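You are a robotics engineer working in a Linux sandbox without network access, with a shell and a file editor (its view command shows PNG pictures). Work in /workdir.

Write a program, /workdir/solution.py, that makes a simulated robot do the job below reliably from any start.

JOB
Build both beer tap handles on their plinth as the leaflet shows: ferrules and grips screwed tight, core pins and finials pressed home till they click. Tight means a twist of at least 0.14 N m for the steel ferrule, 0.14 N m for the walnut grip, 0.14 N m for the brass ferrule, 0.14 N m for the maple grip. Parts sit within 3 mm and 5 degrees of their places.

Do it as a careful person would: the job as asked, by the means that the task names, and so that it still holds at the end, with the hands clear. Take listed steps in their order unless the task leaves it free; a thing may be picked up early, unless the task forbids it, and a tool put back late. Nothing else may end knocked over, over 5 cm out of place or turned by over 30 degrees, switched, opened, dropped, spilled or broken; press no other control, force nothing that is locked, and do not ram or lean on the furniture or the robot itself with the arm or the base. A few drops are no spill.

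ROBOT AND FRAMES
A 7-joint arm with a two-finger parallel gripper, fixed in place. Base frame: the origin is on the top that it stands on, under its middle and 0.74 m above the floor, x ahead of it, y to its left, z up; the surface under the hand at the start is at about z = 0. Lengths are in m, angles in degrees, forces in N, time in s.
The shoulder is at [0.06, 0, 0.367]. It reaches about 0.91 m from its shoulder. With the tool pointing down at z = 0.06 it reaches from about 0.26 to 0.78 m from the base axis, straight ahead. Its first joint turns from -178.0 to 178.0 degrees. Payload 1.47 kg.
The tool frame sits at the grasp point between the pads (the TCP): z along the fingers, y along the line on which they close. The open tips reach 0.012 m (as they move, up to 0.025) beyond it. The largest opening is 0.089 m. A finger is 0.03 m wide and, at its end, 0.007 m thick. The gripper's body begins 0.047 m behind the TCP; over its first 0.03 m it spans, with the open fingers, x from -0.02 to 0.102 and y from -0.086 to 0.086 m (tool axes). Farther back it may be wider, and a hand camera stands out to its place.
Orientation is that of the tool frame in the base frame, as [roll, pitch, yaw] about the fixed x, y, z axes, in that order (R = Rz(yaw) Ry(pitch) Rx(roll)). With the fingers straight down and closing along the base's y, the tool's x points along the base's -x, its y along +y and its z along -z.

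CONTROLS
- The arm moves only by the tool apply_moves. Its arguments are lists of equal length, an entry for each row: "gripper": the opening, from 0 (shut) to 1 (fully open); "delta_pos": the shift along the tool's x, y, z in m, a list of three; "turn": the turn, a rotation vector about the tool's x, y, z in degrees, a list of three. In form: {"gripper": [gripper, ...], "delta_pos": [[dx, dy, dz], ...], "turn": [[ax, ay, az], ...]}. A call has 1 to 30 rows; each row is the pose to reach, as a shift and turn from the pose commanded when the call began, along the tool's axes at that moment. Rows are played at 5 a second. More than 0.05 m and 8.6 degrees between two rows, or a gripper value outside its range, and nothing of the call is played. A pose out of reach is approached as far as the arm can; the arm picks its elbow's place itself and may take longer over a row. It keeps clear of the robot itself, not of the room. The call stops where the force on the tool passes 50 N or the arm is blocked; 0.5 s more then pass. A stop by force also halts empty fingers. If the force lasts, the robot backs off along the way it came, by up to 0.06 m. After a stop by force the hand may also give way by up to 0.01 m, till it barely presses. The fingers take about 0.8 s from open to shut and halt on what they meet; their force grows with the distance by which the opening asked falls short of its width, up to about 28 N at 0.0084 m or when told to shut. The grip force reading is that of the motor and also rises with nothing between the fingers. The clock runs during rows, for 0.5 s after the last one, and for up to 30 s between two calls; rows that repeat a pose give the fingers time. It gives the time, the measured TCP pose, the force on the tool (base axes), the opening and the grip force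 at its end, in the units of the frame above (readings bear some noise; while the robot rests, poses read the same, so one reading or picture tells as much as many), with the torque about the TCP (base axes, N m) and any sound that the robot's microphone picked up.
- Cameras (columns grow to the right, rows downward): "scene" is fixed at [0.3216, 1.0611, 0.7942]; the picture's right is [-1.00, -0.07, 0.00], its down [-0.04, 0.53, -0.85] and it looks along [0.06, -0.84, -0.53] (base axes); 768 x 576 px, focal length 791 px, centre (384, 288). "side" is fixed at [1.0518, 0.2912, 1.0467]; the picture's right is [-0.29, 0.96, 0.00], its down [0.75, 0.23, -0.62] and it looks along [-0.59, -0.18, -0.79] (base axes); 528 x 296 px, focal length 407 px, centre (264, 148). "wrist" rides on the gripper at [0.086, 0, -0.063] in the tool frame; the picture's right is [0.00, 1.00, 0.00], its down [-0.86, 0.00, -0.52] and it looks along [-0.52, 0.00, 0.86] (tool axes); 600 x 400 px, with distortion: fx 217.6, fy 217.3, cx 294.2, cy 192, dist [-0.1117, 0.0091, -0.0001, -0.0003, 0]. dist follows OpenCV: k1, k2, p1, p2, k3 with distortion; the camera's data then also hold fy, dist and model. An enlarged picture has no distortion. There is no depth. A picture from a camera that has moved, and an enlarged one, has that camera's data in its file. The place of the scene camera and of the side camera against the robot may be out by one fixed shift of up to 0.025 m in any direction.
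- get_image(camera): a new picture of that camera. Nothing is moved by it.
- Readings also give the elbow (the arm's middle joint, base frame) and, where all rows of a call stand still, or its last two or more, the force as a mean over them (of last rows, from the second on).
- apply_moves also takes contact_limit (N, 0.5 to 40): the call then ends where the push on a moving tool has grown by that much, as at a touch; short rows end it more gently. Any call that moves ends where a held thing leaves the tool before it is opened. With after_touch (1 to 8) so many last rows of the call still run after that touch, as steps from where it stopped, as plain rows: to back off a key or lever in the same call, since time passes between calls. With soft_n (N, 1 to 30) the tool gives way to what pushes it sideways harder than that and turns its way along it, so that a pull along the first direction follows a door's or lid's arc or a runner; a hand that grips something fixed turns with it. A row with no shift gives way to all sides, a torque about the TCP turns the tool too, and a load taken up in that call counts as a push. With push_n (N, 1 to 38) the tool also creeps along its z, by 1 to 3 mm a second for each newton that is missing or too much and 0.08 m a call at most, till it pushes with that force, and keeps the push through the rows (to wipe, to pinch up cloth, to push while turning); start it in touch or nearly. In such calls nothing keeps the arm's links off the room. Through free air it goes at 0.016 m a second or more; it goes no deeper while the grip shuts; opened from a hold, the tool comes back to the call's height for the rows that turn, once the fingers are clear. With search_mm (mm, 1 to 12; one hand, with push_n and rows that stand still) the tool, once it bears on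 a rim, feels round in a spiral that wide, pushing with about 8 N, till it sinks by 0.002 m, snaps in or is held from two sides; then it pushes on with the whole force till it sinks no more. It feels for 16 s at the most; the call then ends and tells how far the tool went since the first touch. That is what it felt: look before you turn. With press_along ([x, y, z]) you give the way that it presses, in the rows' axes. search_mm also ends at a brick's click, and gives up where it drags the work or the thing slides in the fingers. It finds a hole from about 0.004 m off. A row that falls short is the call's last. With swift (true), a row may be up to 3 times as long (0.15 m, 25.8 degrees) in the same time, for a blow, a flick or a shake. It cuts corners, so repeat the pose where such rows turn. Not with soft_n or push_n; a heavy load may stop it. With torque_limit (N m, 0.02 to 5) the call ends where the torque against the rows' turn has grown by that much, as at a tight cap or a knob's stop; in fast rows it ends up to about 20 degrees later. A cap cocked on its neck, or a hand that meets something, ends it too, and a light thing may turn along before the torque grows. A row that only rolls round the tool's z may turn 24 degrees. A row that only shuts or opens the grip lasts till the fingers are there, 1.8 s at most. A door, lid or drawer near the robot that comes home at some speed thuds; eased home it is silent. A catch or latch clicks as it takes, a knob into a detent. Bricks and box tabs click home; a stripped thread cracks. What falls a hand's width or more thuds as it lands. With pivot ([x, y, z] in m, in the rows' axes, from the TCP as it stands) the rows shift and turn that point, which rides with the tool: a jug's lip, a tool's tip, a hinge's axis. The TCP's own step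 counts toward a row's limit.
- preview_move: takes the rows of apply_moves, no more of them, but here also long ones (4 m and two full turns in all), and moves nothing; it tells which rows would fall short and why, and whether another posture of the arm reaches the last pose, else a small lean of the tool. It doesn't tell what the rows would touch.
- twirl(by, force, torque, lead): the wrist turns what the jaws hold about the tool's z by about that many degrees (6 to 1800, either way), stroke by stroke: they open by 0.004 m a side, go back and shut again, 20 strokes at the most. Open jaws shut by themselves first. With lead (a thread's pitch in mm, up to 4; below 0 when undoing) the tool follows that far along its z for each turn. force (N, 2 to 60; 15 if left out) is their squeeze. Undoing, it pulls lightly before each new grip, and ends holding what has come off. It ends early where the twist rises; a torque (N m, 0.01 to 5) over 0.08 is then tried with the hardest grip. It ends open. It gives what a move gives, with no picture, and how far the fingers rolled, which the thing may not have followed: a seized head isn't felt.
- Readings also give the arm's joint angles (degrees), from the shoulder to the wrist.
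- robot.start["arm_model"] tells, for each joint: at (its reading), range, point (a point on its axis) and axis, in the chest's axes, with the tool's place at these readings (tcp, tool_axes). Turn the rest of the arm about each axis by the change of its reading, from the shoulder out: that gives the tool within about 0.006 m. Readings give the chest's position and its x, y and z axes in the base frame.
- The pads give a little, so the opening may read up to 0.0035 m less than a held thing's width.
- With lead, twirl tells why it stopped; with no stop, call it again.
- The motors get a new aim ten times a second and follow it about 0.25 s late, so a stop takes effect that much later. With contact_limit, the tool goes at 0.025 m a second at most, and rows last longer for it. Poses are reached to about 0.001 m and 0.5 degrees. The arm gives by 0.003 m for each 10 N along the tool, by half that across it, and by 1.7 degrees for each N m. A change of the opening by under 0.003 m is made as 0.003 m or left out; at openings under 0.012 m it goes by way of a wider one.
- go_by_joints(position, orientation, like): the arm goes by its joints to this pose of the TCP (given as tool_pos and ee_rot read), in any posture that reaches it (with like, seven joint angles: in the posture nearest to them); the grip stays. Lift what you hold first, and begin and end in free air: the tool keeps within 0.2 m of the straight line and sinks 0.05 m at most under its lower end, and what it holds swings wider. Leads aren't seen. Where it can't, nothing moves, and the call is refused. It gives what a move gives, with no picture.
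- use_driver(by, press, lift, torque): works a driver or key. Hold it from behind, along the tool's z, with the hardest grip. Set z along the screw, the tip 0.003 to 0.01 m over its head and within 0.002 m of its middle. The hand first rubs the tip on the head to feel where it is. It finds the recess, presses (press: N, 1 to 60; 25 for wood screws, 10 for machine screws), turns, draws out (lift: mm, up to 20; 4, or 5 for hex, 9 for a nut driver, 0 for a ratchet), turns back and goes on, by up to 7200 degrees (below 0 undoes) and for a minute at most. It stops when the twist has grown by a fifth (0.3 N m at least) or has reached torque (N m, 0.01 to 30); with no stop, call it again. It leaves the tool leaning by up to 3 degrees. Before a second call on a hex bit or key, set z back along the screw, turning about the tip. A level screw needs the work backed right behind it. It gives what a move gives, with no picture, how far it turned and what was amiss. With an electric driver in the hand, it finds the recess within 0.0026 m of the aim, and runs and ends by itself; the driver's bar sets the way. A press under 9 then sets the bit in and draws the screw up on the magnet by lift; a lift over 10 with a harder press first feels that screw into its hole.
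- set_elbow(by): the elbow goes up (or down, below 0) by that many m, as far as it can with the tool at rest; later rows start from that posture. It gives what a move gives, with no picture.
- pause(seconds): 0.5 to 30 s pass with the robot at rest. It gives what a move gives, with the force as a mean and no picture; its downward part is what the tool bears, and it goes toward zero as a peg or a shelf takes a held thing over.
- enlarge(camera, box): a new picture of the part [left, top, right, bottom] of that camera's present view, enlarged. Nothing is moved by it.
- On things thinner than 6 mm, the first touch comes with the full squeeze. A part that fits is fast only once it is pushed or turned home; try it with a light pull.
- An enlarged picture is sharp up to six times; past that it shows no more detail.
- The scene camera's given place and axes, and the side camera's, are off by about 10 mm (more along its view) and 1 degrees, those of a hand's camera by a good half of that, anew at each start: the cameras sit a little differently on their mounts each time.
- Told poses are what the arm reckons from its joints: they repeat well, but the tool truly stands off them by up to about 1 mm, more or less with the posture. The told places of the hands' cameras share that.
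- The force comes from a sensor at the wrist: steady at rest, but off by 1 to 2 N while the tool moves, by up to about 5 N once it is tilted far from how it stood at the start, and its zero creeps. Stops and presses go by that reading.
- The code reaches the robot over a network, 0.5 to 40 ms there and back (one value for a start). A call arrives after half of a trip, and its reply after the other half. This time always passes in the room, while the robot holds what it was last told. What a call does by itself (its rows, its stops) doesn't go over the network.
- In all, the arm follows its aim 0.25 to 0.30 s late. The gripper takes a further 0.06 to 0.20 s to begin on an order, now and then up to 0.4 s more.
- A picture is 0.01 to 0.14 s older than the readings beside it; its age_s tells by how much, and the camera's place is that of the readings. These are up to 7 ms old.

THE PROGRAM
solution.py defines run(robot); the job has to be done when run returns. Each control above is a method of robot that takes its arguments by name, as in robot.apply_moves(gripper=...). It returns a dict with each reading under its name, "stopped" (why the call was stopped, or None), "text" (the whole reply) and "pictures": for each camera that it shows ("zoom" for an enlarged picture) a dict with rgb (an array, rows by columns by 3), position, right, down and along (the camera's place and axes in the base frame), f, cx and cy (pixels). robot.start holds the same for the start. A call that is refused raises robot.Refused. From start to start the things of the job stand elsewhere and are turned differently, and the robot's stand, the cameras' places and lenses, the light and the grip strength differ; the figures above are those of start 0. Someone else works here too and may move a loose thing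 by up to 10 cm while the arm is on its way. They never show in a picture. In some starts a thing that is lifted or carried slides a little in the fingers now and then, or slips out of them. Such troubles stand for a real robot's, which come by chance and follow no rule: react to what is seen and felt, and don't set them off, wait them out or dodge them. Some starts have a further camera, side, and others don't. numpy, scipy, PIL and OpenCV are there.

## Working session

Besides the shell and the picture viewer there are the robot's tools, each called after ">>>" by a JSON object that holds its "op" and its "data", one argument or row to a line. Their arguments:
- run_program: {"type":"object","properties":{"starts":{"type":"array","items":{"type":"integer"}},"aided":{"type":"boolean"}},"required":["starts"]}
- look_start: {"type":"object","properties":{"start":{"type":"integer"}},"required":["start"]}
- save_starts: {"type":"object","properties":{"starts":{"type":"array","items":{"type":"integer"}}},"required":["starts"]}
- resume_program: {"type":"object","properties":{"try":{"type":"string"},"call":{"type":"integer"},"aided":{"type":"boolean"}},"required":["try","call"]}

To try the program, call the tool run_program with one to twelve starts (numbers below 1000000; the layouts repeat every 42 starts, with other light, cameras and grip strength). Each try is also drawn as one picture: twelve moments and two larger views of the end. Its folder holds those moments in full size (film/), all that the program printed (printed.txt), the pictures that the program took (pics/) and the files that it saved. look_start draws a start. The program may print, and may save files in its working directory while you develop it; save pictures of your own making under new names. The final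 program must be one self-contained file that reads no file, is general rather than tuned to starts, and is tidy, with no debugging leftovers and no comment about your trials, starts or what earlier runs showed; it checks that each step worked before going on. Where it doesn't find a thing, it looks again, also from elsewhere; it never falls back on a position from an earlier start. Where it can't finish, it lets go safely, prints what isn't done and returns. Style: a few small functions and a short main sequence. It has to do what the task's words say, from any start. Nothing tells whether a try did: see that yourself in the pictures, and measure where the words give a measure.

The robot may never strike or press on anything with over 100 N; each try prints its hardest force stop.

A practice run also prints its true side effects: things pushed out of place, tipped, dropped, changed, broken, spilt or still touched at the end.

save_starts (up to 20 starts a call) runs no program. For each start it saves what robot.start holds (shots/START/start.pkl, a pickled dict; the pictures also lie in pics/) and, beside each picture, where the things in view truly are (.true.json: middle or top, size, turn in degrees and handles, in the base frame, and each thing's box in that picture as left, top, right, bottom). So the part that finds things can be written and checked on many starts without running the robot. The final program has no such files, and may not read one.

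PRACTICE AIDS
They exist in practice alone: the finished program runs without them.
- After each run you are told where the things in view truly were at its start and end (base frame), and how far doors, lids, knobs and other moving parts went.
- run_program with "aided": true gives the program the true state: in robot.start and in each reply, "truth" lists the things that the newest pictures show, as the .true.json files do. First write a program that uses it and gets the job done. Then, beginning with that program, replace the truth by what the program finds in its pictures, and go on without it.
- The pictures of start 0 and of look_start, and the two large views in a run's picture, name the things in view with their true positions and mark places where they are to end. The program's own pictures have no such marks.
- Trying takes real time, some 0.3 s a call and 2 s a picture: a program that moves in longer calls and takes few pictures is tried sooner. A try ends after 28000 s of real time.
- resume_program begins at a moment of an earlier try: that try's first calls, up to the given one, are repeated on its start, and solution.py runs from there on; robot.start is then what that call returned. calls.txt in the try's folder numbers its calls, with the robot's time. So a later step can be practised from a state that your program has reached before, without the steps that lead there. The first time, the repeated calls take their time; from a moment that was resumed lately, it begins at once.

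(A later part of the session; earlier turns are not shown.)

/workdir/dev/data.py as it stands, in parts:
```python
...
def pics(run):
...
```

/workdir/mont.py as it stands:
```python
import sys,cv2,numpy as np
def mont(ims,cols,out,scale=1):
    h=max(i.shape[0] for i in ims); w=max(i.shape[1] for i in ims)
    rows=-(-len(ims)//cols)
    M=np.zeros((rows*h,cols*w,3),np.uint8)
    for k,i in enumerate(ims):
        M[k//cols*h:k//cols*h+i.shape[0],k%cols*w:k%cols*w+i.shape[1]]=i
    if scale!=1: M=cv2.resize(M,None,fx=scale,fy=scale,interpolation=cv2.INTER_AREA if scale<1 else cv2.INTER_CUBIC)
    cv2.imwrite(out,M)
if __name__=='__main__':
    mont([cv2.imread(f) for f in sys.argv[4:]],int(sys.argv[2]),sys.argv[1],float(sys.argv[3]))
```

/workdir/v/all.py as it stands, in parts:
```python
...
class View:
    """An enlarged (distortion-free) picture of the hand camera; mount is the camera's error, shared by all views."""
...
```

```bash
cd /workdir && tail -12 runs/024_start14/events.txt | cut -c1-190; echo; awk '$1>=400 && $1<=520' runs/024_start14/log.txt | grep -v enlarge | cut -c1-260 | sed -n '1,60p'
```

```text
479 inspect brass pin: brass pin at [636.8 247.4  45.9] tilt 22 sc 0.29 m -0.15 err [159.8 301.4  40.9] tt 90
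485 inspect brass pin: brass pin at [190.5 311.8   3.2] tilt 89 sc 0.40 m -0.18 err [-286.5  365.8   -1.8] tt 90
491 inspect brass pin: brass pin at [374.3 252.1  23.9] tilt 89 sc 0.46 m -0.05 err [-102.7  306.1   18.9] tt 90
497 inspect brass pin: brass pin at [476.8 -55.6   2.5] tilt 89 sc 0.63 m 0.46 err [-0.2 -1.6 -2.5] tt 90
497 stock taken t=1145.8 missing []
500 grasp brass pin cost 6.1 fits 1 pitch 82 w 10+16 tilt -7 side 0 roll 115 in hand [-35.   0.  29.]
511   ! seat apply_moves search the tool went since the first touch: [0.0033, 0.002, -0.007]
513 seated brass pin foot 98.8
515 TROUBLE in enter no way to get the hand there
517 TROUBLE in seen_on_handle no place to look from
517 TROUBLE in mount no place to look from
518 END mem 378 cpu 235 t 1240.8

401 seen_on_handle/look go_by_joints  t 981.0 [0.3134, 0.0259, 0.3342] [-179.7, 3.9, 5.6] F [-0.2, 0.1, 0.0] Tz -0.01 q [6, -41, 0, 150, 0, 75, 0] w 0.026 | 
403 seen_on_handle/look go_by_joints  t 983.0 [0.1807, 0.2248, 0.3344] [179.7, 4.1, 61.7] F [0.1, 0.1, 0.0] Tz -0.01 q [60, -41, 2, 150, 1, 75, -1] w 0.026 | 
405 take go_by_joints  t 987.6 [0.6335, 0.2504, 0.1701] [179.8, -0.1, 24.0] F [-0.3, 0.1, 0.0] Tz 0.0 q [23, 40, 1, 87, -1, 54, 0] w 0.026 | 
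407 take mv1  t 989.2 [0.6345, 0.2492, 0.1527] [-179.9, 0.2, 24.0] F [-0.3, 0.1, -0.1] Tz -0.01 q [23, 42, 1, 87, -1, 52, 0] w 0.026 | 
409 take/close_on mv1  t 990.2 [0.6345, 0.2492, 0.1527] [-179.9, 0.1, 24.0] F [-0.3, 0.2, -0.1] Tz -0.01 q [23, 42, 1, 87, -1, 52, 0] w 0.026 | 
410 take/close_on mv16 {'contact_limit': 4} t 994.0 [0.6347, 0.2494, 0.1075] [-179.9, 0.2, 24.0] F [-0.5, 0.3, -0.2] Tz -0.01 q [23, 46, 1, 87, -1, 47, 0] w 0.026 | 
411 take/close_on mv1  t 995.1 [0.6346, 0.2493, 0.1074] [-179.9, 0.2, 24.0] F [-0.4, 0.0, 0.2] Tz 0.0 q [23, 46, 1, 87, -1, 47, 0] w 0.0101 | 
412 take mv6  t 996.9 [0.6336, 0.2498, 0.1822] [-179.9, 0.1, 24.0] F [-0.3, 0.1, -0.9] Tz -0.01 q [22, 39, 1, 86, -1, 55, 0] w 0.0095 | 
413 seat mv2  t 998.0 [0.6334, 0.2497, 0.2605] [-179.9, 0.2, 24.0] F [-0.1, 0.3, -1.2] Tz 0.0 q [22, 34, 2, 81, -1, 65, 0] w 0.0095 | 
414 seat go_by_joints  t 999.6 [0.4718, 0.207, 0.2601] [-180.0, 0.2, 26.4] F [-0.2, 0.0, -0.4] Tz -0.02 q [23, 3, 4, 125, 0, 52, 0] w 0.0095 | 
416 seat mv1  t 1000.4 [0.4722, 0.207, 0.2205] [180.0, -0.1, 26.9] F [-0.4, 0.2, -0.7] Tz 0.0 q [23, 7, 4, 128, -1, 46, 0] w 0.0095 | 
417 seat mv15 {'contact_limit': 3} t 1002.5 [0.4725, 0.2072, 0.2131] [180.0, -0.1, 26.9] F [0.4, 0.5, -1.8] Tz 0.0 q [23, 8, 4, 128, -1, 44, 0] w 0.0095 | stopped in row 8: contact
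418 seat mv2 {'push_n': 4, 'search_mm': 5} t 1019.7 [0.4764, 0.205, 0.2061] [-179.6, 0.1, 27.2] F [-1.2, 3.8, 2.0] Tz -0.02 q [22, 9, 4, 128, 0, 44, -1] w 0.0101 | the tool went since the first touch: [0.0037, -0.0025, -0.0068]
419 set_down mv2  t 1020.9 [0.4766, 0.2025, 0.258] [179.9, 0.4, 27.0] F [-0.3, 0.0, -0.6] Tz -0.01 q [22, 4, 4, 124, 0, 52, -1] w 0.0101 | 
420 set_down go_by_joints  t 1025.2 [0.4957, -0.1027, 0.2602] [179.7, -64.8, 111.8] F [-0.4, 0.1, -0.4] Tz -0.06 q [-34, 41, 2, 84, 34, 111, -148] w 0.0101 | 
422 set_down mv5  t 1027.0 [0.4942, -0.1013, 0.0799] [-179.3, -65.1, 111.0] F [-0.2, 0.3, -0.6] Tz -0.03 q [-32, 61, 1, 79, 33, 98, -156] w 0.0101 | 
423 set_down mv18 {'contact_limit': 3} t 1031.1 [0.4961, -0.1022, 0.0446] [-179.4, -65.3, 111.0] F [-0.2, -0.5, 1.0] Tz -0.01 q [-32, 67, 1, 74, 32, 97, -157] w 0.0101 | 
424 set_down/let_go mv1  t 1032.3 [0.496, -0.1021, 0.0446] [-179.4, -65.3, 111.1] F [-0.2, 0.1, 0.3] Tz -0.04 q [-32, 67, 1, 74, 32, 97, -157] w 0.026 | 
425 set_down/let_go mv4  t 1033.7 [0.4949, -0.1024, 0.1038] [-179.3, -65.2, 110.9] F [-0.4, 0.0, -0.2] Tz -0.06 q [-33, 58, 2, 80, 32, 99, -155] w 0.026 | 
426 seen_on_handle/look go_by_joints  t 1037.6 [0.4306, 0.0287, 0.3129] [180.0, -11.0, 4.5] F [-0.6, 0.5, 0.2] Tz -0.03 q [4, -26, 0, 148, 0, 48, 0] w 0.026 | 
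428 seen_on_handle/look go_by_joints  t 1039.4 [0.3761, 0.3155, 0.3357] [-180.0, 5.0, 44.8] F [-0.3, 0.1, 0.2] Tz -0.01 q [41, -1, 4, 115, 0, 70, 0] w 0.026 | 
430 seen_on_handle/look go_by_joints  t 1040.8 [0.5541, 0.2274, 0.3358] [-179.8, 5.1, 24.6] F [-0.4, 0.0, 0.1] Tz -0.01 q [25, 18, -1, 91, 0, 76, 0] w 0.026 | 
432 take/inspect/look go_by_joints  t 1042.6 [0.4771, 0.0665, 0.3192] [179.9, 1.2, 8.9] F [-0.4, 0.1, 0.3] Tz 0.0 q [9, -8, 0, 126, 0, 62, 0] w 0.026 | 
434 take/inspect/look go_by_joints  t 1044.2 [0.3397, -0.1713, 0.2971] [-179.7, -14.1, -31.6] F [-0.2, 0.1, 0.1] Tz -0.02 q [-32, -38, 0, 159, 0, 44, 0] w 0.026 | 
436 take/inspect/look go_by_joints  t 1046.2 [0.5204, -0.1425, 0.3249] [179.8, 5.0, -17.3] F [-0.4, 0.2, 0.0] Tz -0.01 q [-19, 6, 2, 109, 0, 70, 0] w 0.026 | 
438 take/survey_views/look go_by_joints  t 1049.8 [0.3046, -0.0687, 0.3947] [179.8, 4.8, -16.0] F [-0.1, 0.2, 0.1] Tz -0.02 q [-15, -41, 0, 140, 0, 86, 1] w 0.026 | 
440 take/survey_views/look go_by_joints  t 1051.8 [0.2493, 0.1687, 0.3945] [179.8, 5.2, 41.8] F [-0.4, 0.2, 0.2] Tz -0.02 q [42, -40, 0, 139, 0, 86, 0] w 0.026 | 
442 take/survey_views/look go_by_joints  t 1053.6 [0.0462, 0.2534, 0.3946] [179.9, 5.0, 93.0] F [-0.4, -0.1, 0.1] Tz 0.0 q [90, -41, 2, 140, 1, 86, -1] w 0.026 | 
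444 take/survey_views/look go_by_joints  t 1054.7 [0.0609, 0.2535, 0.3946] [180.0, 5.0, 89.9] F [-0.4, 0.2, 0.0] Tz 0.0 q [88, -41, 1, 140, 1, 86, -1] w 0.026 | 
446 take/survey_views/look go_by_joints  t 1056.5 [0.2388, 0.1816, 0.3941] [-179.9, 4.3, 45.6] F [-0.5, 0.3, 0.1] Tz 0.0 q [44, -41, 1, 140, 0, 85, -1] w 0.026 | 
448 take/survey_views/look go_by_joints  t 1058.8 [0.1893, 0.3569, 0.3942] [-179.9, 4.7, 70.5] F [-0.5, 0.2, 0.1] Tz -0.01 q [68, -15, 2, 121, 0, 79, -1] w 0.026 | 
450 take/survey_views/look go_by_joints  t 1060.9 [0.261, 0.3192, 0.3702] [179.9, -12.3, 57.7] F [-0.4, 0.2, 0.1] Tz -0.03 q [56, -29, 1, 141, 1, 56, 0] w 0.026 | 
452 take/survey_views/look go_by_joints  t 1062.6 [0.4664, 0.1467, 0.3802] [-179.6, -4.6, 19.9] F [-0.5, -0.1, 0.3] Tz -0.01 q [20, -12, 0, 122, 0, 66, 0] w 0.026 | 
454 take/survey_views/look go_by_joints  t 1064.2 [0.4689, 0.3227, 0.3946] [179.8, 4.8, 38.2] F [-0.5, 0.1, 0.2] Tz -0.01 q [37, 13, 2, 89, 0, 83, 0] w 0.026 | 
456 take/survey_views/look go_by_joints  t 1066.1 [0.5113, 0.3324, 0.3557] [-179.9, -26.4, 36.5] F [-0.6, 0.3, 0.0] Tz -0.05 q [35, 0, 1, 122, 0, 31, 0] w 0.026 | 
458 take/survey_views/look go_by_joints  t 1068.1 [0.7056, 0.1526, 0.3743] [179.9, -9.1, 13.1] F [-0.4, 0.3, 0.0] Tz -0.03 q [14, 32, -1, 68, 1, 71, 0] w 0.026 | 
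460 take/survey_views/look go_by_joints  t 1069.5 [0.662, 0.3248, 0.3751] [-179.9, -8.2, 28.4] F [-0.5, 0.1, 0.0] Tz -0.02 q [28, 39, 0, 56, 0, 77, 0] w 0.026 | 
462 take/survey_views/look go_by_joints  t 1071.1 [0.6512, 0.1709, 0.3783] [-179.8, -5.7, 16.1] F [-0.4, 0.2, 0.0] Tz -0.02 q [16, 23, 0, 79, 0, 72, 0] w 0.026 | 
464 take/survey_views/look go_by_joints  t 1072.6 [0.6063, -0.1063, 0.3674] [-179.8, -14.6, -11.0] F [-0.4, 0.1, 0.1] Tz -0.02 q [-9, 5, -2, 109, 0, 52, 0] w 0.026 | 
466 take/survey_views/look go_by_joints  t 1074.3 [0.5072, 0.0346, 0.3493] [180.0, -34.9, 4.2] F [-0.6, 0.1, 0.2] Tz -0.02 q [4, -24, 1, 152, 0, 18, 0] w 0.026 | 
468 take/survey_views/look go_by_joints  t 1076.5 [0.4874, 0.0305, 0.3945] [179.8, 4.8, 4.3] F [-0.9, 0.3, -0.3] Tz -0.01 q [4, -6, 0, 111, 0, 79, 0] w 0.026 | 
470 take/survey_views/look go_by_joints  t 1078.1 [0.2773, 0.1357, 0.3911] [179.9, 2.5, 31.7] F [-0.3, 0.4, 0.3] Tz -0.02 q [32, -42, 0, 142, 0, 84, 0] w 0.026 | 
472 take/survey_views/look go_by_joints  t 1080.0 [0.3015, -0.0861, 0.3907] [180.0, 2.6, -19.8] F [-0.6, 0.1, -0.3] Tz -0.02 q [-19, -42, 0, 142, 0, 84, 0] w 0.026 | 
474 take/inspect/look go_by_joints  t 1093.7 [0.4879, 0.1435, 0.2792] [-179.9, -35.0, 18.3] F [-0.6, 0.2, 0.1] Tz -0.06 q [18, -14, 1, 157, 1, 2, 0] w 0.026 | 
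476 take/inspect/look go_by_joints  t 1096.4 [0.5857, 0.3466, 0.3208] [180.0, 2.5, 33.4] F [-0.5, 0.0, 0.0] Tz -0.01 q [32, 36, 2, 68, -1, 79, 1] w 0.026 | 
478 take/inspect/look go_by_joints  t 1097.6 [0.6856, 0.1746, 0.3247] [-179.6, 5.1, 15.4] F [-0.4, 0.1, -0.4] Tz -0.01 q [17, 46, -3, 49, 2, 90, -1] w 0.026 | 
480 take/inspect/look go_by_joints  t 1102.7 [0.2676, 0.2286, 0.321] [-180.0, 2.3, 47.6] F [-0.9, 0.0, 0.3] Tz -0.02 q [46, -30, 1, 145, 1, 67, 0] w 0.026 | 
482 take/inspect/look go_by_joints  t 1104.5 [0.0398, 0.2573, 0.3182] [179.7, 0.8, 94.6] F [-0.6, 0.2, 0.1] Tz -0.02 q [92, -43, 2, 154, 1, 70, -1] w 0.026 | 
484 take/inspect/look go_by_joints  t 1106.0 [0.1777, 0.3536, 0.3249] [-180.0, 5.3, 71.7] F [-0.5, 0.0, 0.1] Tz -0.01 q [70, -14, 2, 131, 0, 68, 0] w 0.026 | 
486 take/inspect/look go_by_joints  t 1132.1 [0.2096, 0.2891, 0.3042] [-180.0, -9.2, 62.8] F [-0.8, 0.0, 0.1] Tz -0.04 q [64, -35, -2, 155, -1, 51, 1] w 0.026 | 
488 take/inspect/look go_by_joints  t 1134.5 [0.4511, 0.2085, 0.3251] [179.9, 5.0, 28.0] F [-0.7, 0.2, 0.1] Tz -0.01 q [30, -1, -2, 117, 0, 68, 0] w 0.026 | 
490 take/inspect/look go_by_joints  t 1136.5 [0.3872, 0.3276, 0.3243] [-180.0, 5.1, 45.0] F [-0.7, 0.0, 0.1] Tz -0.02 q [38, 3, 8, 113, 0, 69, 0] w 0.026 | 
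492 take/inspect/look go_by_joints  t 1141.7 [0.3809, 0.0916, 0.3] [179.9, -12.2, 16.0] F [-0.8, 0.2, 0.3] Tz -0.04 q [16, -35, 0, 156, 0, 46, 0] w 0.026 | 
494 take/inspect/look go_by_joints  t 1143.6 [0.4305, -0.1859, 0.3181] [180.0, 0.6, -26.8] F [-0.3, 0.1, 0.0] Tz -0.02 q [-25, -9, -2, 128, 0, 62, 0] w 0.026 | 
496 take/inspect/look go_by_joints  t 1145.8 [0.5568, -0.0485, 0.3246] [180.0, 5.0, -5.4] F [-0.7, 0.1, 0.1] Tz -0.01 q [-6, 10, 0, 105, 0, 71, 0] w 0.026 | 
498 take go_by_joints  t 1154.8 [0.46, -0.0162, 0.0794] [-180.0, 6.7, 112.3] F [-0.7, 0.0, 0.2] Tz -0.01 q [-4, 18, 1, 144, -24, 16, -92] w 0.026 | 
500 take mv1  t 1155.7 [0.4608, -0.0154, 0.0729] [-180.0, 6.7, 112.3] F [-0.7, 0.2, 0.3] Tz -0.01 q [-3, 20, 0, 144, -25, 15, -92] w 0.026 | 
502 take/close_on mv1  t 1156.6 [0.4608, -0.0157, 0.0729] [-180.0, 6.7, 112.3] F [-0.7, 0.1, 0.4] Tz 0.0 q [-3, 20, 0, 144, -25, 15, -92] w 0.026 | 
503 take/close_on mv16 {'contact_limit': 4} t 1160.4 [0.4628, -0.0207, 0.0281] [-180.0, 6.7, 112.3] F [-0.8, 0.0, 0.3] Tz 0.0 q [0, 29, -4, 141, -29, 8, -88] w 0.026 | 
504 take/close_on mv1  t 1161.6 [0.4626, -0.0199, 0.028] [-180.0, 6.2, 112.4] F [-0.9, 0.4, 0.9] Tz 0.0 q [-1, 29, -4, 141, -28, 8, -89] w 0.0101 | 
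```

```bash
cd /workdir && awk '$1>=504 && $1<=520' runs/024_start14/log.txt | grep -v enlarge | cut -c1-260; echo; awk '$1>=2074 && $1<=2140' runs/024_start6/log.txt | grep -v enlarge | cut -c1-200
```

```text
504 take/close_on mv1  t 1161.6 [0.4626, -0.0199, 0.028] [-180.0, 6.2, 112.4] F [-0.9, 0.4, 0.9] Tz 0.0 q [-1, 29, -4, 141, -28, 8, -89] w 0.0101 | 
505 take mv5  t 1163.3 [0.4601, -0.0164, 0.1026] [-179.8, 6.6, 112.4] F [-0.7, 0.0, -0.3] Tz -0.01 q [-6, 14, 4, 145, -21, 20, -95] w 0.0101 | 
506 seat mv4  t 1164.8 [0.4596, -0.0162, 0.26] [-179.8, 6.6, 112.3] F [-0.4, 0.0, -0.2] Tz -0.01 q [-8, -10, 8, 140, -7, 48, -108] w 0.0101 | 
507 seat go_by_joints  t 1168.5 [0.4638, 0.1831, 0.2599] [179.8, -82.7, 71.7] F [-0.6, 0.3, -0.1] Tz -0.13 q [-93, 91, 72, 155, -24, 8, -84] w 0.0095 | 
509 seat mv2  t 1169.5 [0.4634, 0.1833, 0.2123] [-179.8, -82.2, 71.9] F [-0.6, 0.3, 0.0] Tz -0.12 q [-92, 94, 65, 152, -26, 9, -90] w 0.0095 | 
510 seat mv15 {'contact_limit': 3} t 1172.7 [0.4641, 0.1838, 0.1973] [179.0, -82.9, 72.6] F [-0.5, 0.3, -0.1] Tz -0.1 q [-92, 97, 62, 150, -27, 9, -92] w 0.0095 | stopped in row 13: contact
511 seat mv2 {'push_n': 4, 'search_mm': 5} t 1190.5 [0.4673, 0.1854, 0.1863] [-178.3, -82.9, 71.8] F [-2.3, 1.2, 3.9] Tz -0.04 q [-91, 98, 62, 148, -27, 12, -92] w 0.0101 | the tool went since the first touch: [0.0033, 0.002, -0.007]
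512 seat mv1  t 1191.3 [0.4646, 0.1828, 0.1867] [178.6, -82.3, 73.3] F [-0.5, 0.9, 1.2] Tz -0.06 q [-91, 97, 61, 150, -28, 10, -92] w 0.0101 | 
513 seat mv1 {'contact_limit': 4} t 1192.0 [0.4641, 0.1829, 0.1866] [177.5, -82.5, 73.7] F [-0.2, 0.0, 3.1] Tz -0.07 q [-92, 97, 61, 150, -28, 9, -92] w 0.0101 | 
514 let_go mv1  t 1193.2 [0.4635, 0.1831, 0.1848] [-178.7, -82.5, 70.0] F [-0.5, 0.4, 0.6] Tz -0.11 q [-92, 97, 60, 150, -28, 9, -92] w 0.026 | 
515 let_go mv4  t 1194.6 [0.4636, 0.1838, 0.2453] [-178.5, -82.4, 69.8] F [-0.3, 0.2, 0.3] Tz -0.08 q [-92, 92, 69, 154, -26, 8, -84] w 0.026 | 
516 let_go mv1  t 1213.2 [0.4633, 0.1838, 0.2453] [-178.6, -82.5, 69.9] F [-0.6, 0.2, 0.4] Tz -0.13 q [-92, 92, 69, 154, -26, 8, -84] w 0.042 | 
517 let_go mv4  t 1214.6 [0.4635, 0.1839, 0.3048] [-178.8, -82.4, 70.1] F [-0.7, 0.1, 0.6] Tz -0.13 q [-94, 88, 80, 157, -23, 8, -76] w 0.042 | 
518  mv2  t 1240.8 [0.4624, 0.1841, 0.3507] [-178.6, -82.4, 69.9] F [-0.6, 0.1, 0.5] Tz -0.12 q [-94, 86, 88, 157, -21, 9, -70] w 0.042 | 

2074 seat mv4  t 3398.2 [0.1203, -0.3603, 0.2603] [-180.0, 0.1, -107.8] F [0.0, -0.6, -1.0] Tz 0.01 q [-78, -15, -2, 144, -1, 51, 28] w 0.0279 | 
2077 seat mv16  t 3402.6 [0.2366, -0.127, 0.2595] [179.9, -0.1, -35.9] F [0.0, -0.4, -1.2] Tz 0.01 q [-20, -54, -16, 168, -14, 66, 12] w 0.0279 | 
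2079 seat mv1  t 3403.4 [0.2359, -0.1257, 0.234] [-179.9, 0.3, -35.5] F [-0.1, -0.2, -1.2] Tz 0.02 q [-21, -52, -17, 171, -15, 60, 12] w 0.0279 | 
2080 seat mv15 {'contact_limit': 3} t 3407.0 [0.236, -0.1267, 0.2116] [179.9, -0.1, -36.0] F [0.5, -0.3, -0.7] Tz 0.02 q [-22, -48, -18, 174, -16, 54, 12] w 0.0279 | 
2081 seat mv1  t 3407.8 [0.2361, -0.1267, 0.2113] [179.9, -0.1, -35.4] F [0.5, -0.4, -0.7] Tz 0.02 q [-21, -48, -18, 174, -17, 54, 12] w 0.0279 | 
2082 seat mv3 {'contact_limit': 4} t 3408.9 [0.2361, -0.1268, 0.2076] [179.9, -0.2, -36.0] F [0.3, -0.5, -0.8] Tz 0.02 q [-22, -48, -18, 174, -17, 53, 12] w 0.0279 | 
2083 press mv1  t 3409.7 [0.236, -0.1269, 0.206] [-179.9, 0.3, -35.9] F [0.4, -0.7, -1.0] Tz 0.01 q [-21, -47, -18, 174, -17, 53, 12] w 0.0279 | 
2084 press mv1  t 3410.5 [0.2357, -0.1263, 0.2051] [-179.9, 0.2, -36.0] F [1.1, -0.8, -0.3] Tz 0.02 q [-22, -47, -18, 175, -17, 52, 12] w 0.0279 | 
2085 press mv1  t 3411.2 [0.2359, -0.1263, 0.2048] [-180.0, -0.3, -36.0] F [0.8, -0.4, 1.7] Tz 0.02 q [-22, -48, -18, 175, -17, 52, 12] w 0.0279 | 
2086 press mv1  t 3412.0 [0.2364, -0.127, 0.2046] [-179.9, 0.0, -36.0] F [0.0, 0.0, 4.7] Tz 0.01 q [-22, -47, -18, 175, -17, 52, 12] w 0.0279 | 
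2087 press mv1  t 3412.8 [0.2361, -0.1273, 0.2046] [-179.8, 0.0, -36.0] F [0.7, 1.3, 7.0] Tz 0.02 q [-22, -47, -18, 175, -17, 52, 12] w 0.0279 | 
2088 press mv1  t 3413.5 [0.2363, -0.1267, 0.2046] [179.9, -0.1, -36.0] F [0.4, 0.2, 8.6] Tz 0.01 q [-22, -47, -18, 175, -17, 52, 12] w 0.0279 | 
2089 press mv1  t 3414.3 [0.2366, -0.1266, 0.2045] [179.8, -0.2, -36.0] F [-0.7, -0.3, 11.0] Tz 0.02 q [-22, -47, -18, 175, -17, 52, 13] w 0.0279 | 
2090 press mv1  t 3415.1 [0.2362, -0.1269, 0.2039] [180.0, -0.1, -36.0] F [0.1, -0.1, 12.9] Tz 0.04 q [-22, -47, -18, 175, -17, 52, 12] w 0.0279 | 
2091 press mv1  t 3415.8 [0.2362, -0.1272, 0.2032] [-179.8, -0.1, -36.0] F [0.8, 0.4, 12.8] Tz 0.04 q [-22, -47, -18, 175, -17, 52, 12] w 0.0279 | 
2092 press mv1  t 3416.6 [0.2362, -0.1265, 0.2019] [179.8, 0.0, -36.0] F [0.5, -0.7, 13.1] Tz 0.03 q [-22, -46, -18, 175, -17, 51, 13] w 0.0279 | 
2093 press mv1  t 3417.4 [0.2358, -0.1266, 0.2016] [-180.0, -0.1, -36.1] F [1.7, -0.9, 13.1] Tz 0.04 q [-22, -47, -18, 175, -17, 51, 12] w 0.0279 | 
2094 press mv1  t 3418.1 [0.2357, -0.1268, 0.2007] [179.9, -0.2, -36.1] F [1.2, -0.6, 15.1] Tz 0.03 q [-22, -47, -18, 175, -17, 51, 12] w 0.0279 | 
2095 press mv1  t 3418.9 [0.2358, -0.1265, 0.2007] [179.9, 0.1, -36.2] F [0.9, -2.4, 11.4] Tz 0.02 q [-22, -46, -18, 175, -17, 51, 12] w 0.0279 | 
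2096 press mv1  t 3419.7 [0.2356, -0.1261, 0.2008] [179.8, 0.1, -35.7] F [1.0, -2.4, 7.5] Tz 0.02 q [-22, -46, -18, 175, -17, 51, 12] w 0.0279 | 
2097 press mv1  t 3420.4 [0.2351, -0.1256, 0.2011] [-179.8, 0.2, -35.7] F [0.6, -1.9, 4.4] Tz 0.02 q [-22, -47, -18, 175, -17, 52, 12] w 0.0279 | 
2098 press mv1  t 3421.2 [0.2353, -0.126, 0.2011] [-179.8, 0.6, -36.1] F [0.6, -1.0, 2.2] Tz 0.02 q [-22, -46, -18, 175, -17, 52, 12] w 0.0279 | 
2099 press mv1  t 3422.0 [0.2351, -0.1259, 0.201] [-179.9, 0.1, -36.1] F [0.7, -0.7, 0.1] Tz 0.01 q [-22, -47, -18, 175, -17, 51, 12] w 0.0279 | 
2100 press mv1  t 3422.7 [0.2357, -0.1266, 0.201] [179.9, -0.4, -36.1] F [0.2, -0.7, -0.8] Tz 0.02 q [-22, -47, -18, 175, -17, 51, 12] w 0.0279 | 
2101 press/let_go mv1  t 3423.7 [0.2356, -0.1265, 0.2009] [179.9, -0.4, -36.1] F [-0.1, -0.2, -0.2] Tz 0.01 q [-22, -47, -18, 175, -17, 51, 12] w 0.0441 | 
2102 press/let_go mv4  t 3425.1 [0.2355, -0.1267, 0.2612] [179.9, -0.5, -36.1] F [0.2, -0.4, -0.3] Tz 0.01 q [-20, -55, -16, 168, -14, 66, 13] w 0.0441 | 
2103 press mv1  t 3426.2 [0.2356, -0.1267, 0.2613] [179.9, -0.5, -36.1] F [0.2, -0.5, -0.3] Tz 0.02 q [-20, -55, -16, 168, -14, 66, 13] w 0.0 | 
2104 press mv1  t 3427.1 [0.2358, -0.127, 0.2904] [179.9, -0.6, -36.1] F [0.0, -0.2, -0.2] Tz 0.02 q [-19, -57, -15, 164, -13, 72, 13] w 0.0 | 
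2107 press mv5  t 3428.7 [0.2356, -0.1265, 0.2899] [-179.9, 0.4, -35.6] F [0.0, -0.6, -0.1] Tz 0.01 q [-19, -56, -15, 164, -13, 72, 12] w 0.0 | 
2109 press mv1  t 3429.4 [0.2361, -0.1261, 0.2542] [-179.9, 0.1, -35.6] F [0.0, -0.2, -0.2] Tz 0.01 q [-20, -54, -16, 169, -14, 65, 12] w 0.0 | 
2110 press mv11 {'contact_limit': 3} t 3432.2 [0.2359, -0.1269, 0.2324] [-179.9, 0.0, -35.6] F [0.2, -0.5, 1.0] Tz 0.01 q [-20, -52, -18, 172, -16, 60, 12] w 0.0 | 
2111 press mv1  t 3433.4 [0.2364, -0.127, 0.2323] [179.9, -0.3, -35.9] F [-0.5, -0.5, 4.8] Tz 0.01 q [-21, -52, -17, 172, -16, 59, 13] w 0.0 | 
2112 press mv1  t 3434.1 [0.236, -0.1264, 0.2323] [179.9, -0.4, -35.9] F [0.0, -0.8, 6.4] Tz 0.01 q [-21, -52, -17, 172, -16, 59, 13] w 0.0 | 
2113 press mv1  t 3434.9 [0.2363, -0.1265, 0.2322] [-179.9, 0.0, -35.5] F [-0.3, -0.9, 7.6] Tz 0.02 q [-20, -52, -18, 172, -16, 60, 12] w 0.0 | 
2114 press mv1  t 3435.7 [0.2364, -0.1268, 0.2322] [179.8, 0.2, -35.5] F [0.0, -0.4, 9.5] Tz 0.01 q [-20, -51, -17, 171, -16, 60, 12] w 0.0 | 
2115 press mv1  t 3436.4 [0.2359, -0.1269, 0.2321] [179.9, 0.1, -35.5] F [0.3, -0.5, 11.2] Tz 0.02 q [-20, -51, -17, 172, -16, 60, 12] w 0.0 | 
2116 press mv1  t 3437.2 [0.236, -0.1269, 0.2321] [-179.9, -0.4, -35.6] F [0.0, -0.2, 13.7] Tz 0.02 q [-21, -52, -17, 172, -16, 59, 12] w 0.0 | 
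2117 press mv1  t 3438.0 [0.2356, -0.127, 0.232] [-179.6, -0.1, -35.6] F [0.1, -0.4, 15.3] Tz 0.02 q [-21, -52, -18, 172, -16, 59, 12] w 0.0 | 
2118 press mv1  t 3438.7 [0.2363, -0.1275, 0.2321] [179.9, 0.1, -35.8] F [-0.6, 0.0, 18.8] Tz 0.03 q [-20, -51, -17, 172, -16, 59, 12] w 0.0 | 
2119 press mv1  t 3439.5 [0.2362, -0.1266, 0.2322] [-179.9, -0.3, -35.5] F [-0.6, -0.9, 21.0] Tz 0.01 q [-21, -52, -17, 172, -16, 59, 12] w 0.0 | 
2120 press mv1  t 3440.3 [0.2359, -0.1264, 0.2321] [179.9, -0.2, -35.6] F [0.0, -1.0, 22.5] Tz 0.01 q [-20, -52, -17, 172, -16, 59, 12] w 0.0 | 
2121 press mv1  t 3441.0 [0.236, -0.1265, 0.232] [179.9, -0.2, -35.6] F [-0.3, -0.7, 24.3] Tz 0.02 q [-21, -52, -17, 172, -16, 59, 12] w 0.0 | 
2122 press mv1  t 3441.8 [0.2365, -0.1269, 0.232] [179.9, 0.2, -35.7] F [-0.9, -0.4, 26.4] Tz 0.03 q [-20, -51, -17, 171, -16, 59, 12] w 0.0 | 
2123 press mv1  t 3442.6 [0.2357, -0.1267, 0.2319] [179.9, 0.1, -35.7] F [0.2, -0.4, 27.8] Tz 0.02 q [-21, -51, -17, 172, -16, 60, 12] w 0.0 | 
2124 press mv1  t 3443.3 [0.2362, -0.127, 0.2319] [-179.7, -0.2, -35.4] F [-0.7, -0.1, 29.8] Tz 0.01 q [-21, -52, -18, 172, -16, 59, 12] w 0.0 | 
2125 press mv1  t 3444.1 [0.2365, -0.1263, 0.2319] [179.8, 0.0, -35.5] F [-1.0, -0.9, 33.5] Tz 0.03 q [-20, -51, -17, 172, -16, 59, 12] w 0.0 | 
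2126 press mv1  t 3444.9 [0.2353, -0.1262, 0.2317] [-179.9, -0.4, -35.6] F [0.9, -1.8, 29.2] Tz 0.03 q [-21, -52, -17, 172, -16, 59, 12] w 0.0 | 
2127 press mv1  t 3445.6 [0.2355, -0.1263, 0.2318] [-179.9, 0.2, -35.9] F [0.8, -1.5, 25.4] Tz 0.02 q [-21, -51, -17, 172, -16, 60, 12] w 0.0 | 
2128 press mv1  t 3446.4 [0.2353, -0.1258, 0.2319] [179.9, 0.2, -35.5] F [1.4, -2.2, 21.8] Tz 0.01 q [-20, -52, -17, 172, -16, 60, 12] w 0.0 | 
2129 press mv1  t 3447.2 [0.2349, -0.1254, 0.2323] [179.9, 0.4, -35.5] F [1.7, -2.3, 17.9] Tz 0.01 q [-20, -52, -17, 172, -16, 60, 12] w 0.0 | 
2130 press mv1  t 3447.9 [0.2348, -0.1259, 0.2323] [-179.9, 0.2, -35.5] F [1.3, -1.5, 14.5] Tz 0.01 q [-21, -52, -17, 172, -16, 60, 12] w 0.0 | 
2131 press mv1  t 3448.7 [0.2347, -0.126, 0.2322] [-179.9, 0.3, -35.5] F [1.2, -1.1, 11.3] Tz 0.02 q [-21, -52, -17, 172, -16, 60, 12] w 0.0 | 
2132 press mv1  t 3449.5 [0.2351, -0.1256, 0.2323] [179.6, 0.1, -35.6] F [0.9, -1.0, 7.4] Tz 0.02 q [-21, -52, -17, 172, -16, 60, 12] w 0.0 | 
2133 press mv1  t 3450.2 [0.2353, -0.1257, 0.2324] [-179.8, 0.1, -35.6] F [0.3, -1.0, 3.8] Tz 0.02 q [-21, -52, -17, 172, -15, 60, 12] w 0.0 | 
2134 press mv1  t 3451.0 [0.2353, -0.1256, 0.2324] [-179.8, 0.0, -35.6] F [0.3, -1.1, 4.2] Tz 0.01 q [-21, -52, -17, 172, -16, 60, 12] w 0.0 | 
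2135 let_go mv1  t 3452.6 [0.2351, -0.1255, 0.2324] [-179.8, 0.2, -35.6] F [0.0, 0.0, 0.0] Tz 0.02 q [-21, -52, -17, 172, -15, 60, 12] w 0.0159 | 
2136 let_go mv4  t 3453.9 [0.2349, -0.1256, 0.2899] [-179.8, 0.2, -35.5] F [0.1, -0.3, -0.2] Tz 0.01 q [-19, -56, -14, 164, -12, 72, 12] w 0.0159 | 
2137 seen_on_handle/look go_by_joints  t 3455.2 [0.3005, -0.0805, 0.3872] [179.9, 5.2, -18.4] F [0.1, -0.4, -0.3] Tz 0.01 q [-18, -41, 0, 141, 0, 85, 0] w 0.0159 | 
```

```bash
cd /workdir && cat dev/p5.py dev/data.py | head -60; cat > v/q1.py <<'E'
import sys; sys.path.insert(0,'/workdir/dev')
from lib import *
ims=[]
for run,ns in (('024_start6',(524,526,528,1466)),('024_start14',(493,495,497,501))):
    L=pics(run)
    for l in L:
        if l['n'] in ns or l['n']-1 in ns[3:]:
            v=View(l['pic'],l['mount']); v.rgb=l['pic']['rgb']
            t=[t for t in l['truth'] if t['name']=='brass core pin']
            print(run,l['n'],l['tag'],t and {k:t[0][k] for k in t[0] if k!='box'}, v.rgb.shape)
            ims.append(cv2.resize(v.rgb[...,::-1],(600,400)))
mont(ims,3,'v/a.png')
E
python3 v/q1.py
```

```text
from lib import *
def last(run,name,nmax=9999,k=3,tag='inspect'):
    "the last inspection views that show the part near their middle"
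    A=[l for l in pics(run) if tag in l['tag'] and l['n']<=nmax]; out=[]
    for l in A[::-1]:
        u=[u for u in l['truth'] or [] if u['name']==tn(name)]
        if u:
            v=mkviews([l],l['mount'].copy(),[l['tag']])[0]; P=np.array(u[0]['centre'])
            if norm(v.project(P)-v.size/2)<110: v.P=P; v.u=u[0]; out.append(v)
        if len(out)==k: break
    return out
def crop(v,P,h,n=300):
    px=v.project(P); h=h/v.pixel_size(P); s=n/2/h
    return cv2.warpAffine(v.rgb[...,::-1],np.array([[s,0,n/2-px[0]*s],[0,s,n/2-px[1]*s]]),(n,n),flags=cv2.INTER_CUBIC)
if __name__=='__main__':
    ims=[crop(v,v.P,.08,400) for v in last('023_start14','maple grip')]+[crop(v,v.P,.07,400) for v in last('023_start9','brass ferrule',450)]
    mont(ims,3,'v/a.png')
import pickle,cv2,numpy as np,glob
def load(run,name='log.pkl'):
    L=pickle.load(open(f'/workdir/runs/{run}/{name}','rb'))
    for l in L: l['pic']['rgb']=cv2.imdecode(l['pic']['rgb'],cv2.IMREAD_COLOR)
    return L
def pics(run):
    L=[]
    with open(f'/workdir/runs/{run}/pics.pkl','rb') as f:
        while True:
            try: l=pickle.load(f)
            except EOFError: break
            l['pic']['rgb']=cv2.imdecode(l['pic']['rgb'],cv2.IMREAD_COLOR); L.append(l)
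    return L
024_start6 524 take/inspect {'name': 'brass core pin', 'centre': [0.334, 0.359, 0.005], 'size': [0.01, 0.01, 0.098], 'yaw': 23.0, 'tilt': 90, 'foot_top_z': [-0.001, 0.011]} (396, 600, 3)
024_start6 526 take/inspect {'name': 'brass core pin', 'centre': [0.334, 0.359, 0.005], 'size': [0.01, 0.01, 0.098], 'yaw': 23.0, 'tilt': 90, 'foot_top_z': [-0.001, 0.011]} (396, 600, 3)
024_start6 528 take/inspect {'name': 'brass core pin', 'centre': [0.334, 0.359, 0.005], 'size': [0.01, 0.01, 0.098], 'yaw': 23.0, 'tilt': 90, 'foot_top_z': [-0.001, 0.011]} (396, 600, 3)
024_start6 1467 take/still_there {'name': 'brass core pin', 'centre': [0.334, 0.359, 0.005], 'size': [0.01, 0.01, 0.098], 'yaw': 23.0, 'tilt': 90, 'foot_top_z': [-0.001, 0.011]} (396, 600, 3)
024_start14 493 take/inspect {'name': 'brass core pin', 'centre': [0.477, -0.054, 0.005], 'size': [0.01, 0.01, 0.098], 'yaw': -158.0, 'tilt': 90, 'foot_top_z': [-0.002, 0.012]} (396, 600, 3)
024_start14 495 take/inspect {'name': 'brass core pin', 'centre': [0.477, -0.054, 0.005], 'size': [0.01, 0.01, 0.098], 'yaw': -158.0, 'tilt': 90, 'foot_top_z': [-0.002, 0.012]} (396, 600, 3)
024_start14 497 take/inspect {'name': 'brass core pin', 'centre': [0.477, -0.054, 0.005], 'size': [0.01, 0.01, 0.098], 'yaw': -158.0, 'tilt': 90, 'foot_top_z': [-0.002, 0.012]} (396, 600, 3)
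024_start14 501 take/still_there {'name': 'brass core pin', 'centre': [0.477, -0.054, 0.005], 'size': [0.01, 0.01, 0.098], 'yaw': -158.0, 'tilt': 90, 'foot_top_z': [-0.002, 0.012]} (396, 600, 3)
```

View /workdir/v/a.png

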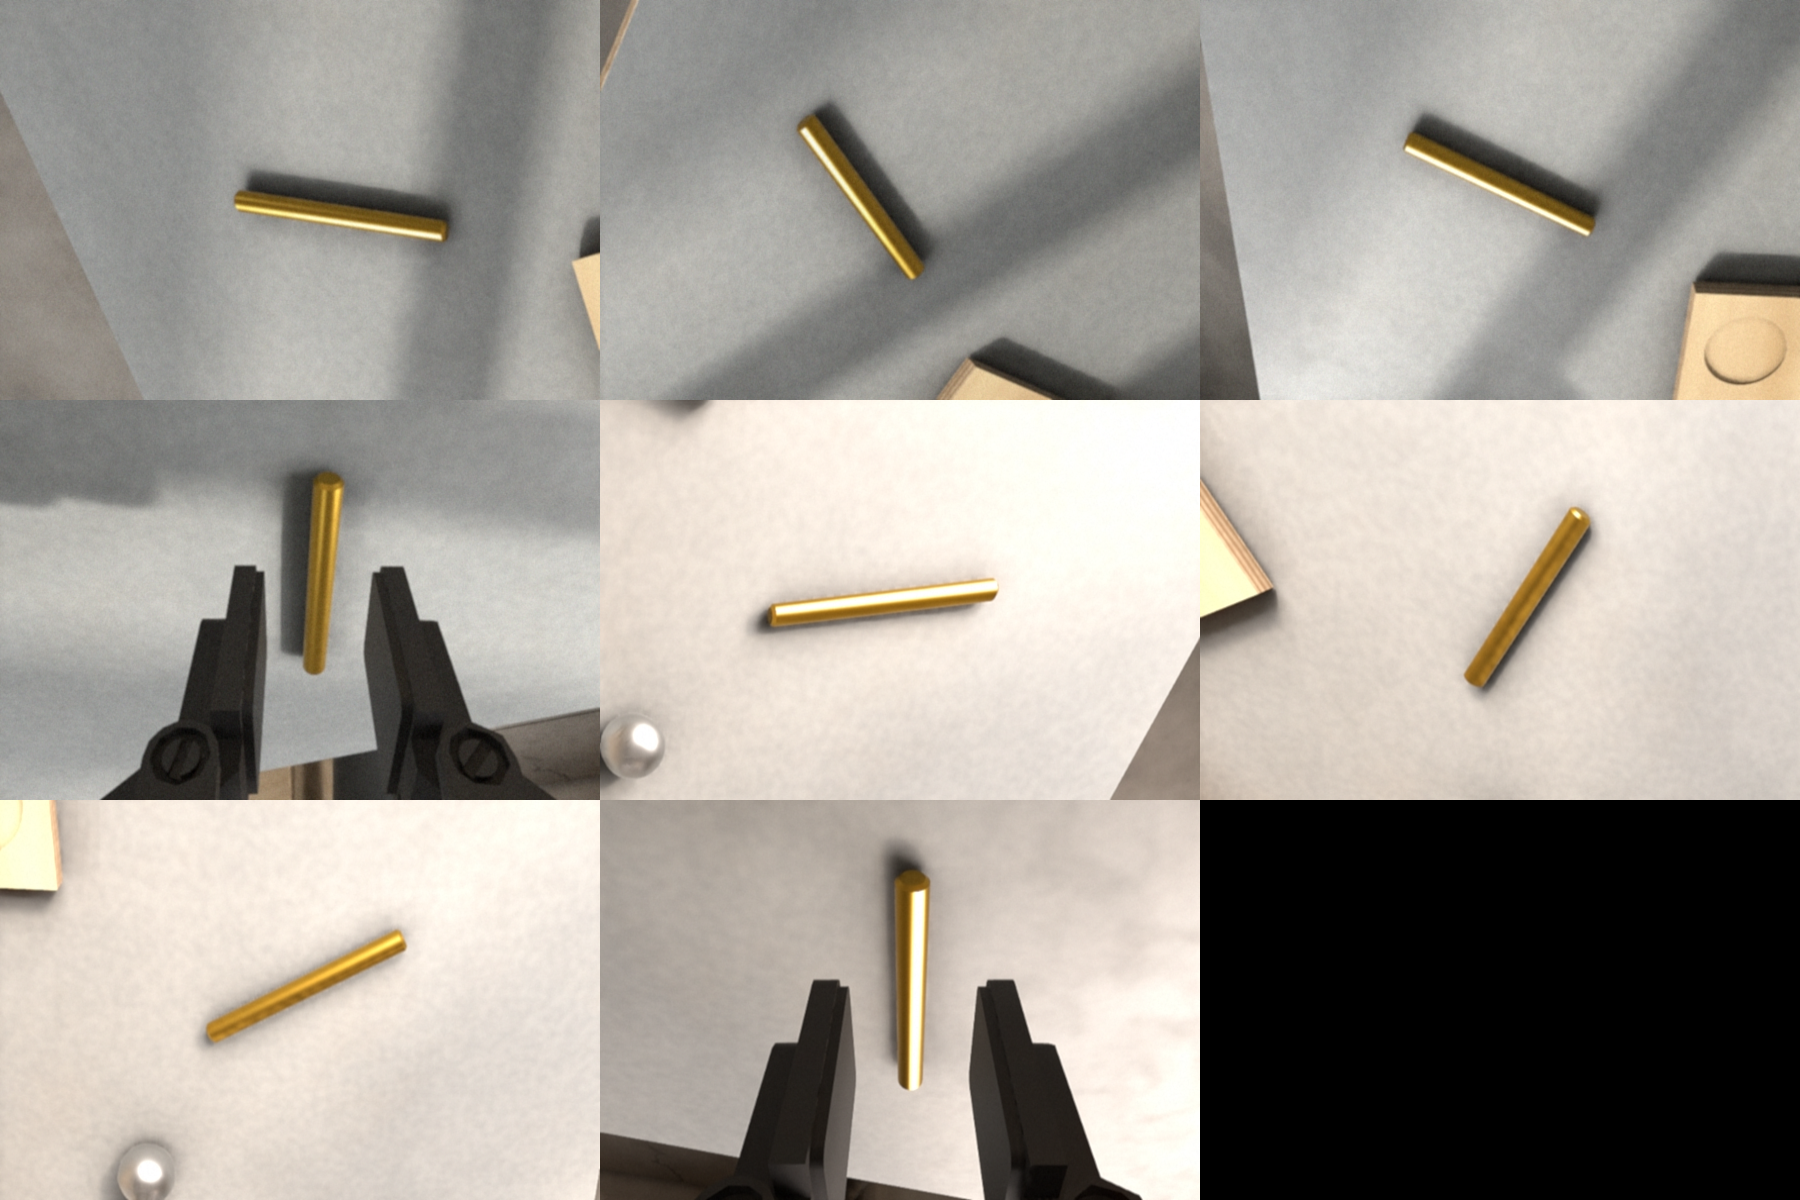

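```bash
cd /workdir && awk '$1>=1578 && $1<=1606' runs/024_start6/log.txt | grep -v enlarge | cut -c1-260 | grep -v PREVIEW; grep -h heard runs/024_start*/log.txt | sed 's/.*heard/heard/' | cut -c1-60 | sort | uniq -c
```

```text
1581 regrip mv9  t 2728.5 [0.2353, -0.1266, 0.2594] [-179.9, -0.1, -35.7] F [0.2, -0.5, 0.0] Tz -0.01 q [-19, -55, -17, 168, -15, 66, 13] w 0.0261 | 
1583 regrip mv1  t 2729.3 [0.2362, -0.1267, 0.2427] [-179.8, 0.0, -35.8] F [0.0, -0.4, 0.2] Tz 0.01 q [-20, -53, -17, 170, -16, 62, 13] w 0.0261 | 
1584 regrip/close_on mv1  t 2730.1 [0.2363, -0.1267, 0.2429] [-179.8, -0.1, -35.8] F [0.0, -0.4, 0.2] Tz 0.01 q [-20, -53, -17, 170, -16, 62, 13] w 0.0261 | 
1585 regrip/close_on mv16 {'contact_limit': 4} t 2733.8 [0.2361, -0.126, 0.1968] [-179.8, -0.1, -35.8] F [0.1, -0.2, -0.2] Tz 0.02 q [-21, -46, -20, 176, -18, 50, 13] w 0.0261 | 
1586 regrip/close_on mv1  t 2735.0 [0.2361, -0.1259, 0.1967] [179.7, 0.0, -35.8] F [0.4, -0.2, -0.1] Tz 0.02 q [-21, -46, -19, 176, -18, 50, 13] w 0.0099 | 
1587 press mv1  t 2735.8 [0.2354, -0.1267, 0.1965] [-179.7, 0.0, -35.8] F [-0.3, 0.5, 2.8] Tz 0.01 q [-21, -46, -20, 176, -18, 50, 12] w 0.0099 | 
1588 press mv1  t 2736.6 [0.2357, -0.1266, 0.1957] [180.0, 0.1, -35.8] F [0.5, 0.8, 2.8] Tz 0.01 q [-21, -45, -20, 175, -18, 50, 13] w 0.0099 | 
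1589 press mv1  t 2737.3 [0.2361, -0.1266, 0.1943] [179.9, 0.2, -35.8] F [0.0, 0.5, 3.3] Tz 0.01 q [-21, -45, -20, 175, -18, 49, 13] w 0.0099 | 
1590 press mv1  t 2738.1 [0.2358, -0.126, 0.1935] [179.9, -0.2, -35.8] F [-0.2, 0.1, 3.2] Tz 0.02 q [-21, -46, -19, 176, -18, 49, 13] w 0.0099 | 
1591 press mv1  t 2738.9 [0.2358, -0.1267, 0.1927] [-179.8, -0.1, -35.8] F [-0.6, 0.7, 4.9] Tz 0.01 q [-21, -45, -20, 176, -18, 49, 13] w 0.0099 | 
1592 press mv1  t 2739.7 [0.2363, -0.1269, 0.1922] [-179.8, -0.1, -35.8] F [-0.5, 0.7, 6.3] Tz 0.01 q [-21, -45, -20, 176, -18, 48, 13] w 0.0099 | 
1593 press mv1  t 2740.5 [0.2361, -0.1268, 0.1919] [180.0, -0.3, -35.9] F [0.8, 1.2, 7.7] Tz 0.01 q [-21, -45, -20, 176, -18, 48, 13] w 0.0099 | 
1594 press mv1  t 2741.2 [0.2362, -0.1269, 0.1918] [180.0, -0.1, -35.4] F [1.3, 1.0, 7.6] Tz -0.01 q [-21, -45, -20, 176, -18, 48, 12] w 0.0099 | 
1595 press mv1  t 2742.0 [0.2361, -0.1271, 0.1911] [180.0, -0.1, -36.0] F [1.1, 0.8, 10.6] Tz 0.02 q [-21, -44, -20, 176, -18, 48, 13] w 0.0099 | 
1596 press mv1  t 2742.8 [0.2359, -0.1268, 0.191] [179.9, -0.2, -36.0] F [1.3, 0.0, 11.3] Tz 0.02 q [-21, -45, -20, 176, -18, 48, 13] w 0.0099 | 
1597 press mv1  t 2743.6 [0.2365, -0.1267, 0.1906] [179.9, 0.1, -35.6] F [1.2, -0.1, 13.0] Tz 0.01 q [-21, -44, -20, 176, -18, 48, 13] w 0.0099 | 
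1598 press mv1  t 2744.3 [0.2364, -0.1264, 0.1902] [179.9, 0.0, -35.6] F [1.3, -0.5, 14.4] Tz 0.01 q [-21, -44, -20, 176, -18, 48, 13] w 0.0099 | 
1599 press mv1  t 2745.1 [0.2347, -0.1259, 0.1872] [-179.9, 0.0, -36.2] F [1.7, 0.1, 11.2] Tz 0.01 q [-22, -44, -20, 176, -19, 47, 13] w 0.0099 | heard: snap
1600 press mv1  t 2745.8 [0.2349, -0.1256, 0.1871] [179.9, 0.2, -35.8] F [1.4, 0.5, 7.7] Tz 0.0 q [-21, -44, -20, 176, -19, 47, 13] w 0.0099 | 
1601 press mv1  t 2746.6 [0.2353, -0.1255, 0.1872] [179.9, 0.4, -35.8] F [0.7, -0.4, 3.9] Tz 0.0 q [-21, -43, -20, 176, -18, 48, 13] w 0.0099 | 
1602 press mv1  t 2747.4 [0.2341, -0.1263, 0.187] [-179.6, 0.1, -35.8] F [1.5, 1.3, 3.0] Tz 0.02 q [-22, -44, -20, 176, -19, 47, 12] w 0.0099 | 
1603 press mv1  t 2748.2 [0.2352, -0.1253, 0.187] [179.8, 0.1, -35.8] F [-1.2, 1.1, 0.8] Tz 0.01 q [-21, -44, -20, 176, -19, 47, 13] w 0.0099 | 
1604 press mv1  t 2748.9 [0.2363, -0.1267, 0.1868] [179.9, 0.1, -35.8] F [-1.2, 2.0, 0.8] Tz 0.0 q [-21, -43, -20, 176, -19, 47, 13] w 0.0099 | 
1605 let_go mv1  t 2750.1 [0.2366, -0.127, 0.1872] [179.9, 0.1, -35.8] F [0.2, -0.2, -0.1] Tz 0.01 q [-21, -43, -20, 176, -19, 47, 13] w 0.0255 | 
1606 let_go mv4  t 2751.4 [0.2365, -0.1268, 0.2474] [179.9, 0.0, -35.7] F [0.1, -0.5, -0.4] Tz 0.0 q [-20, -53, -17, 170, -15, 63, 12] w 0.0261 | 
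     18 heard: snap
      2 heard: thud ; stopped: the held thing left the tool
```

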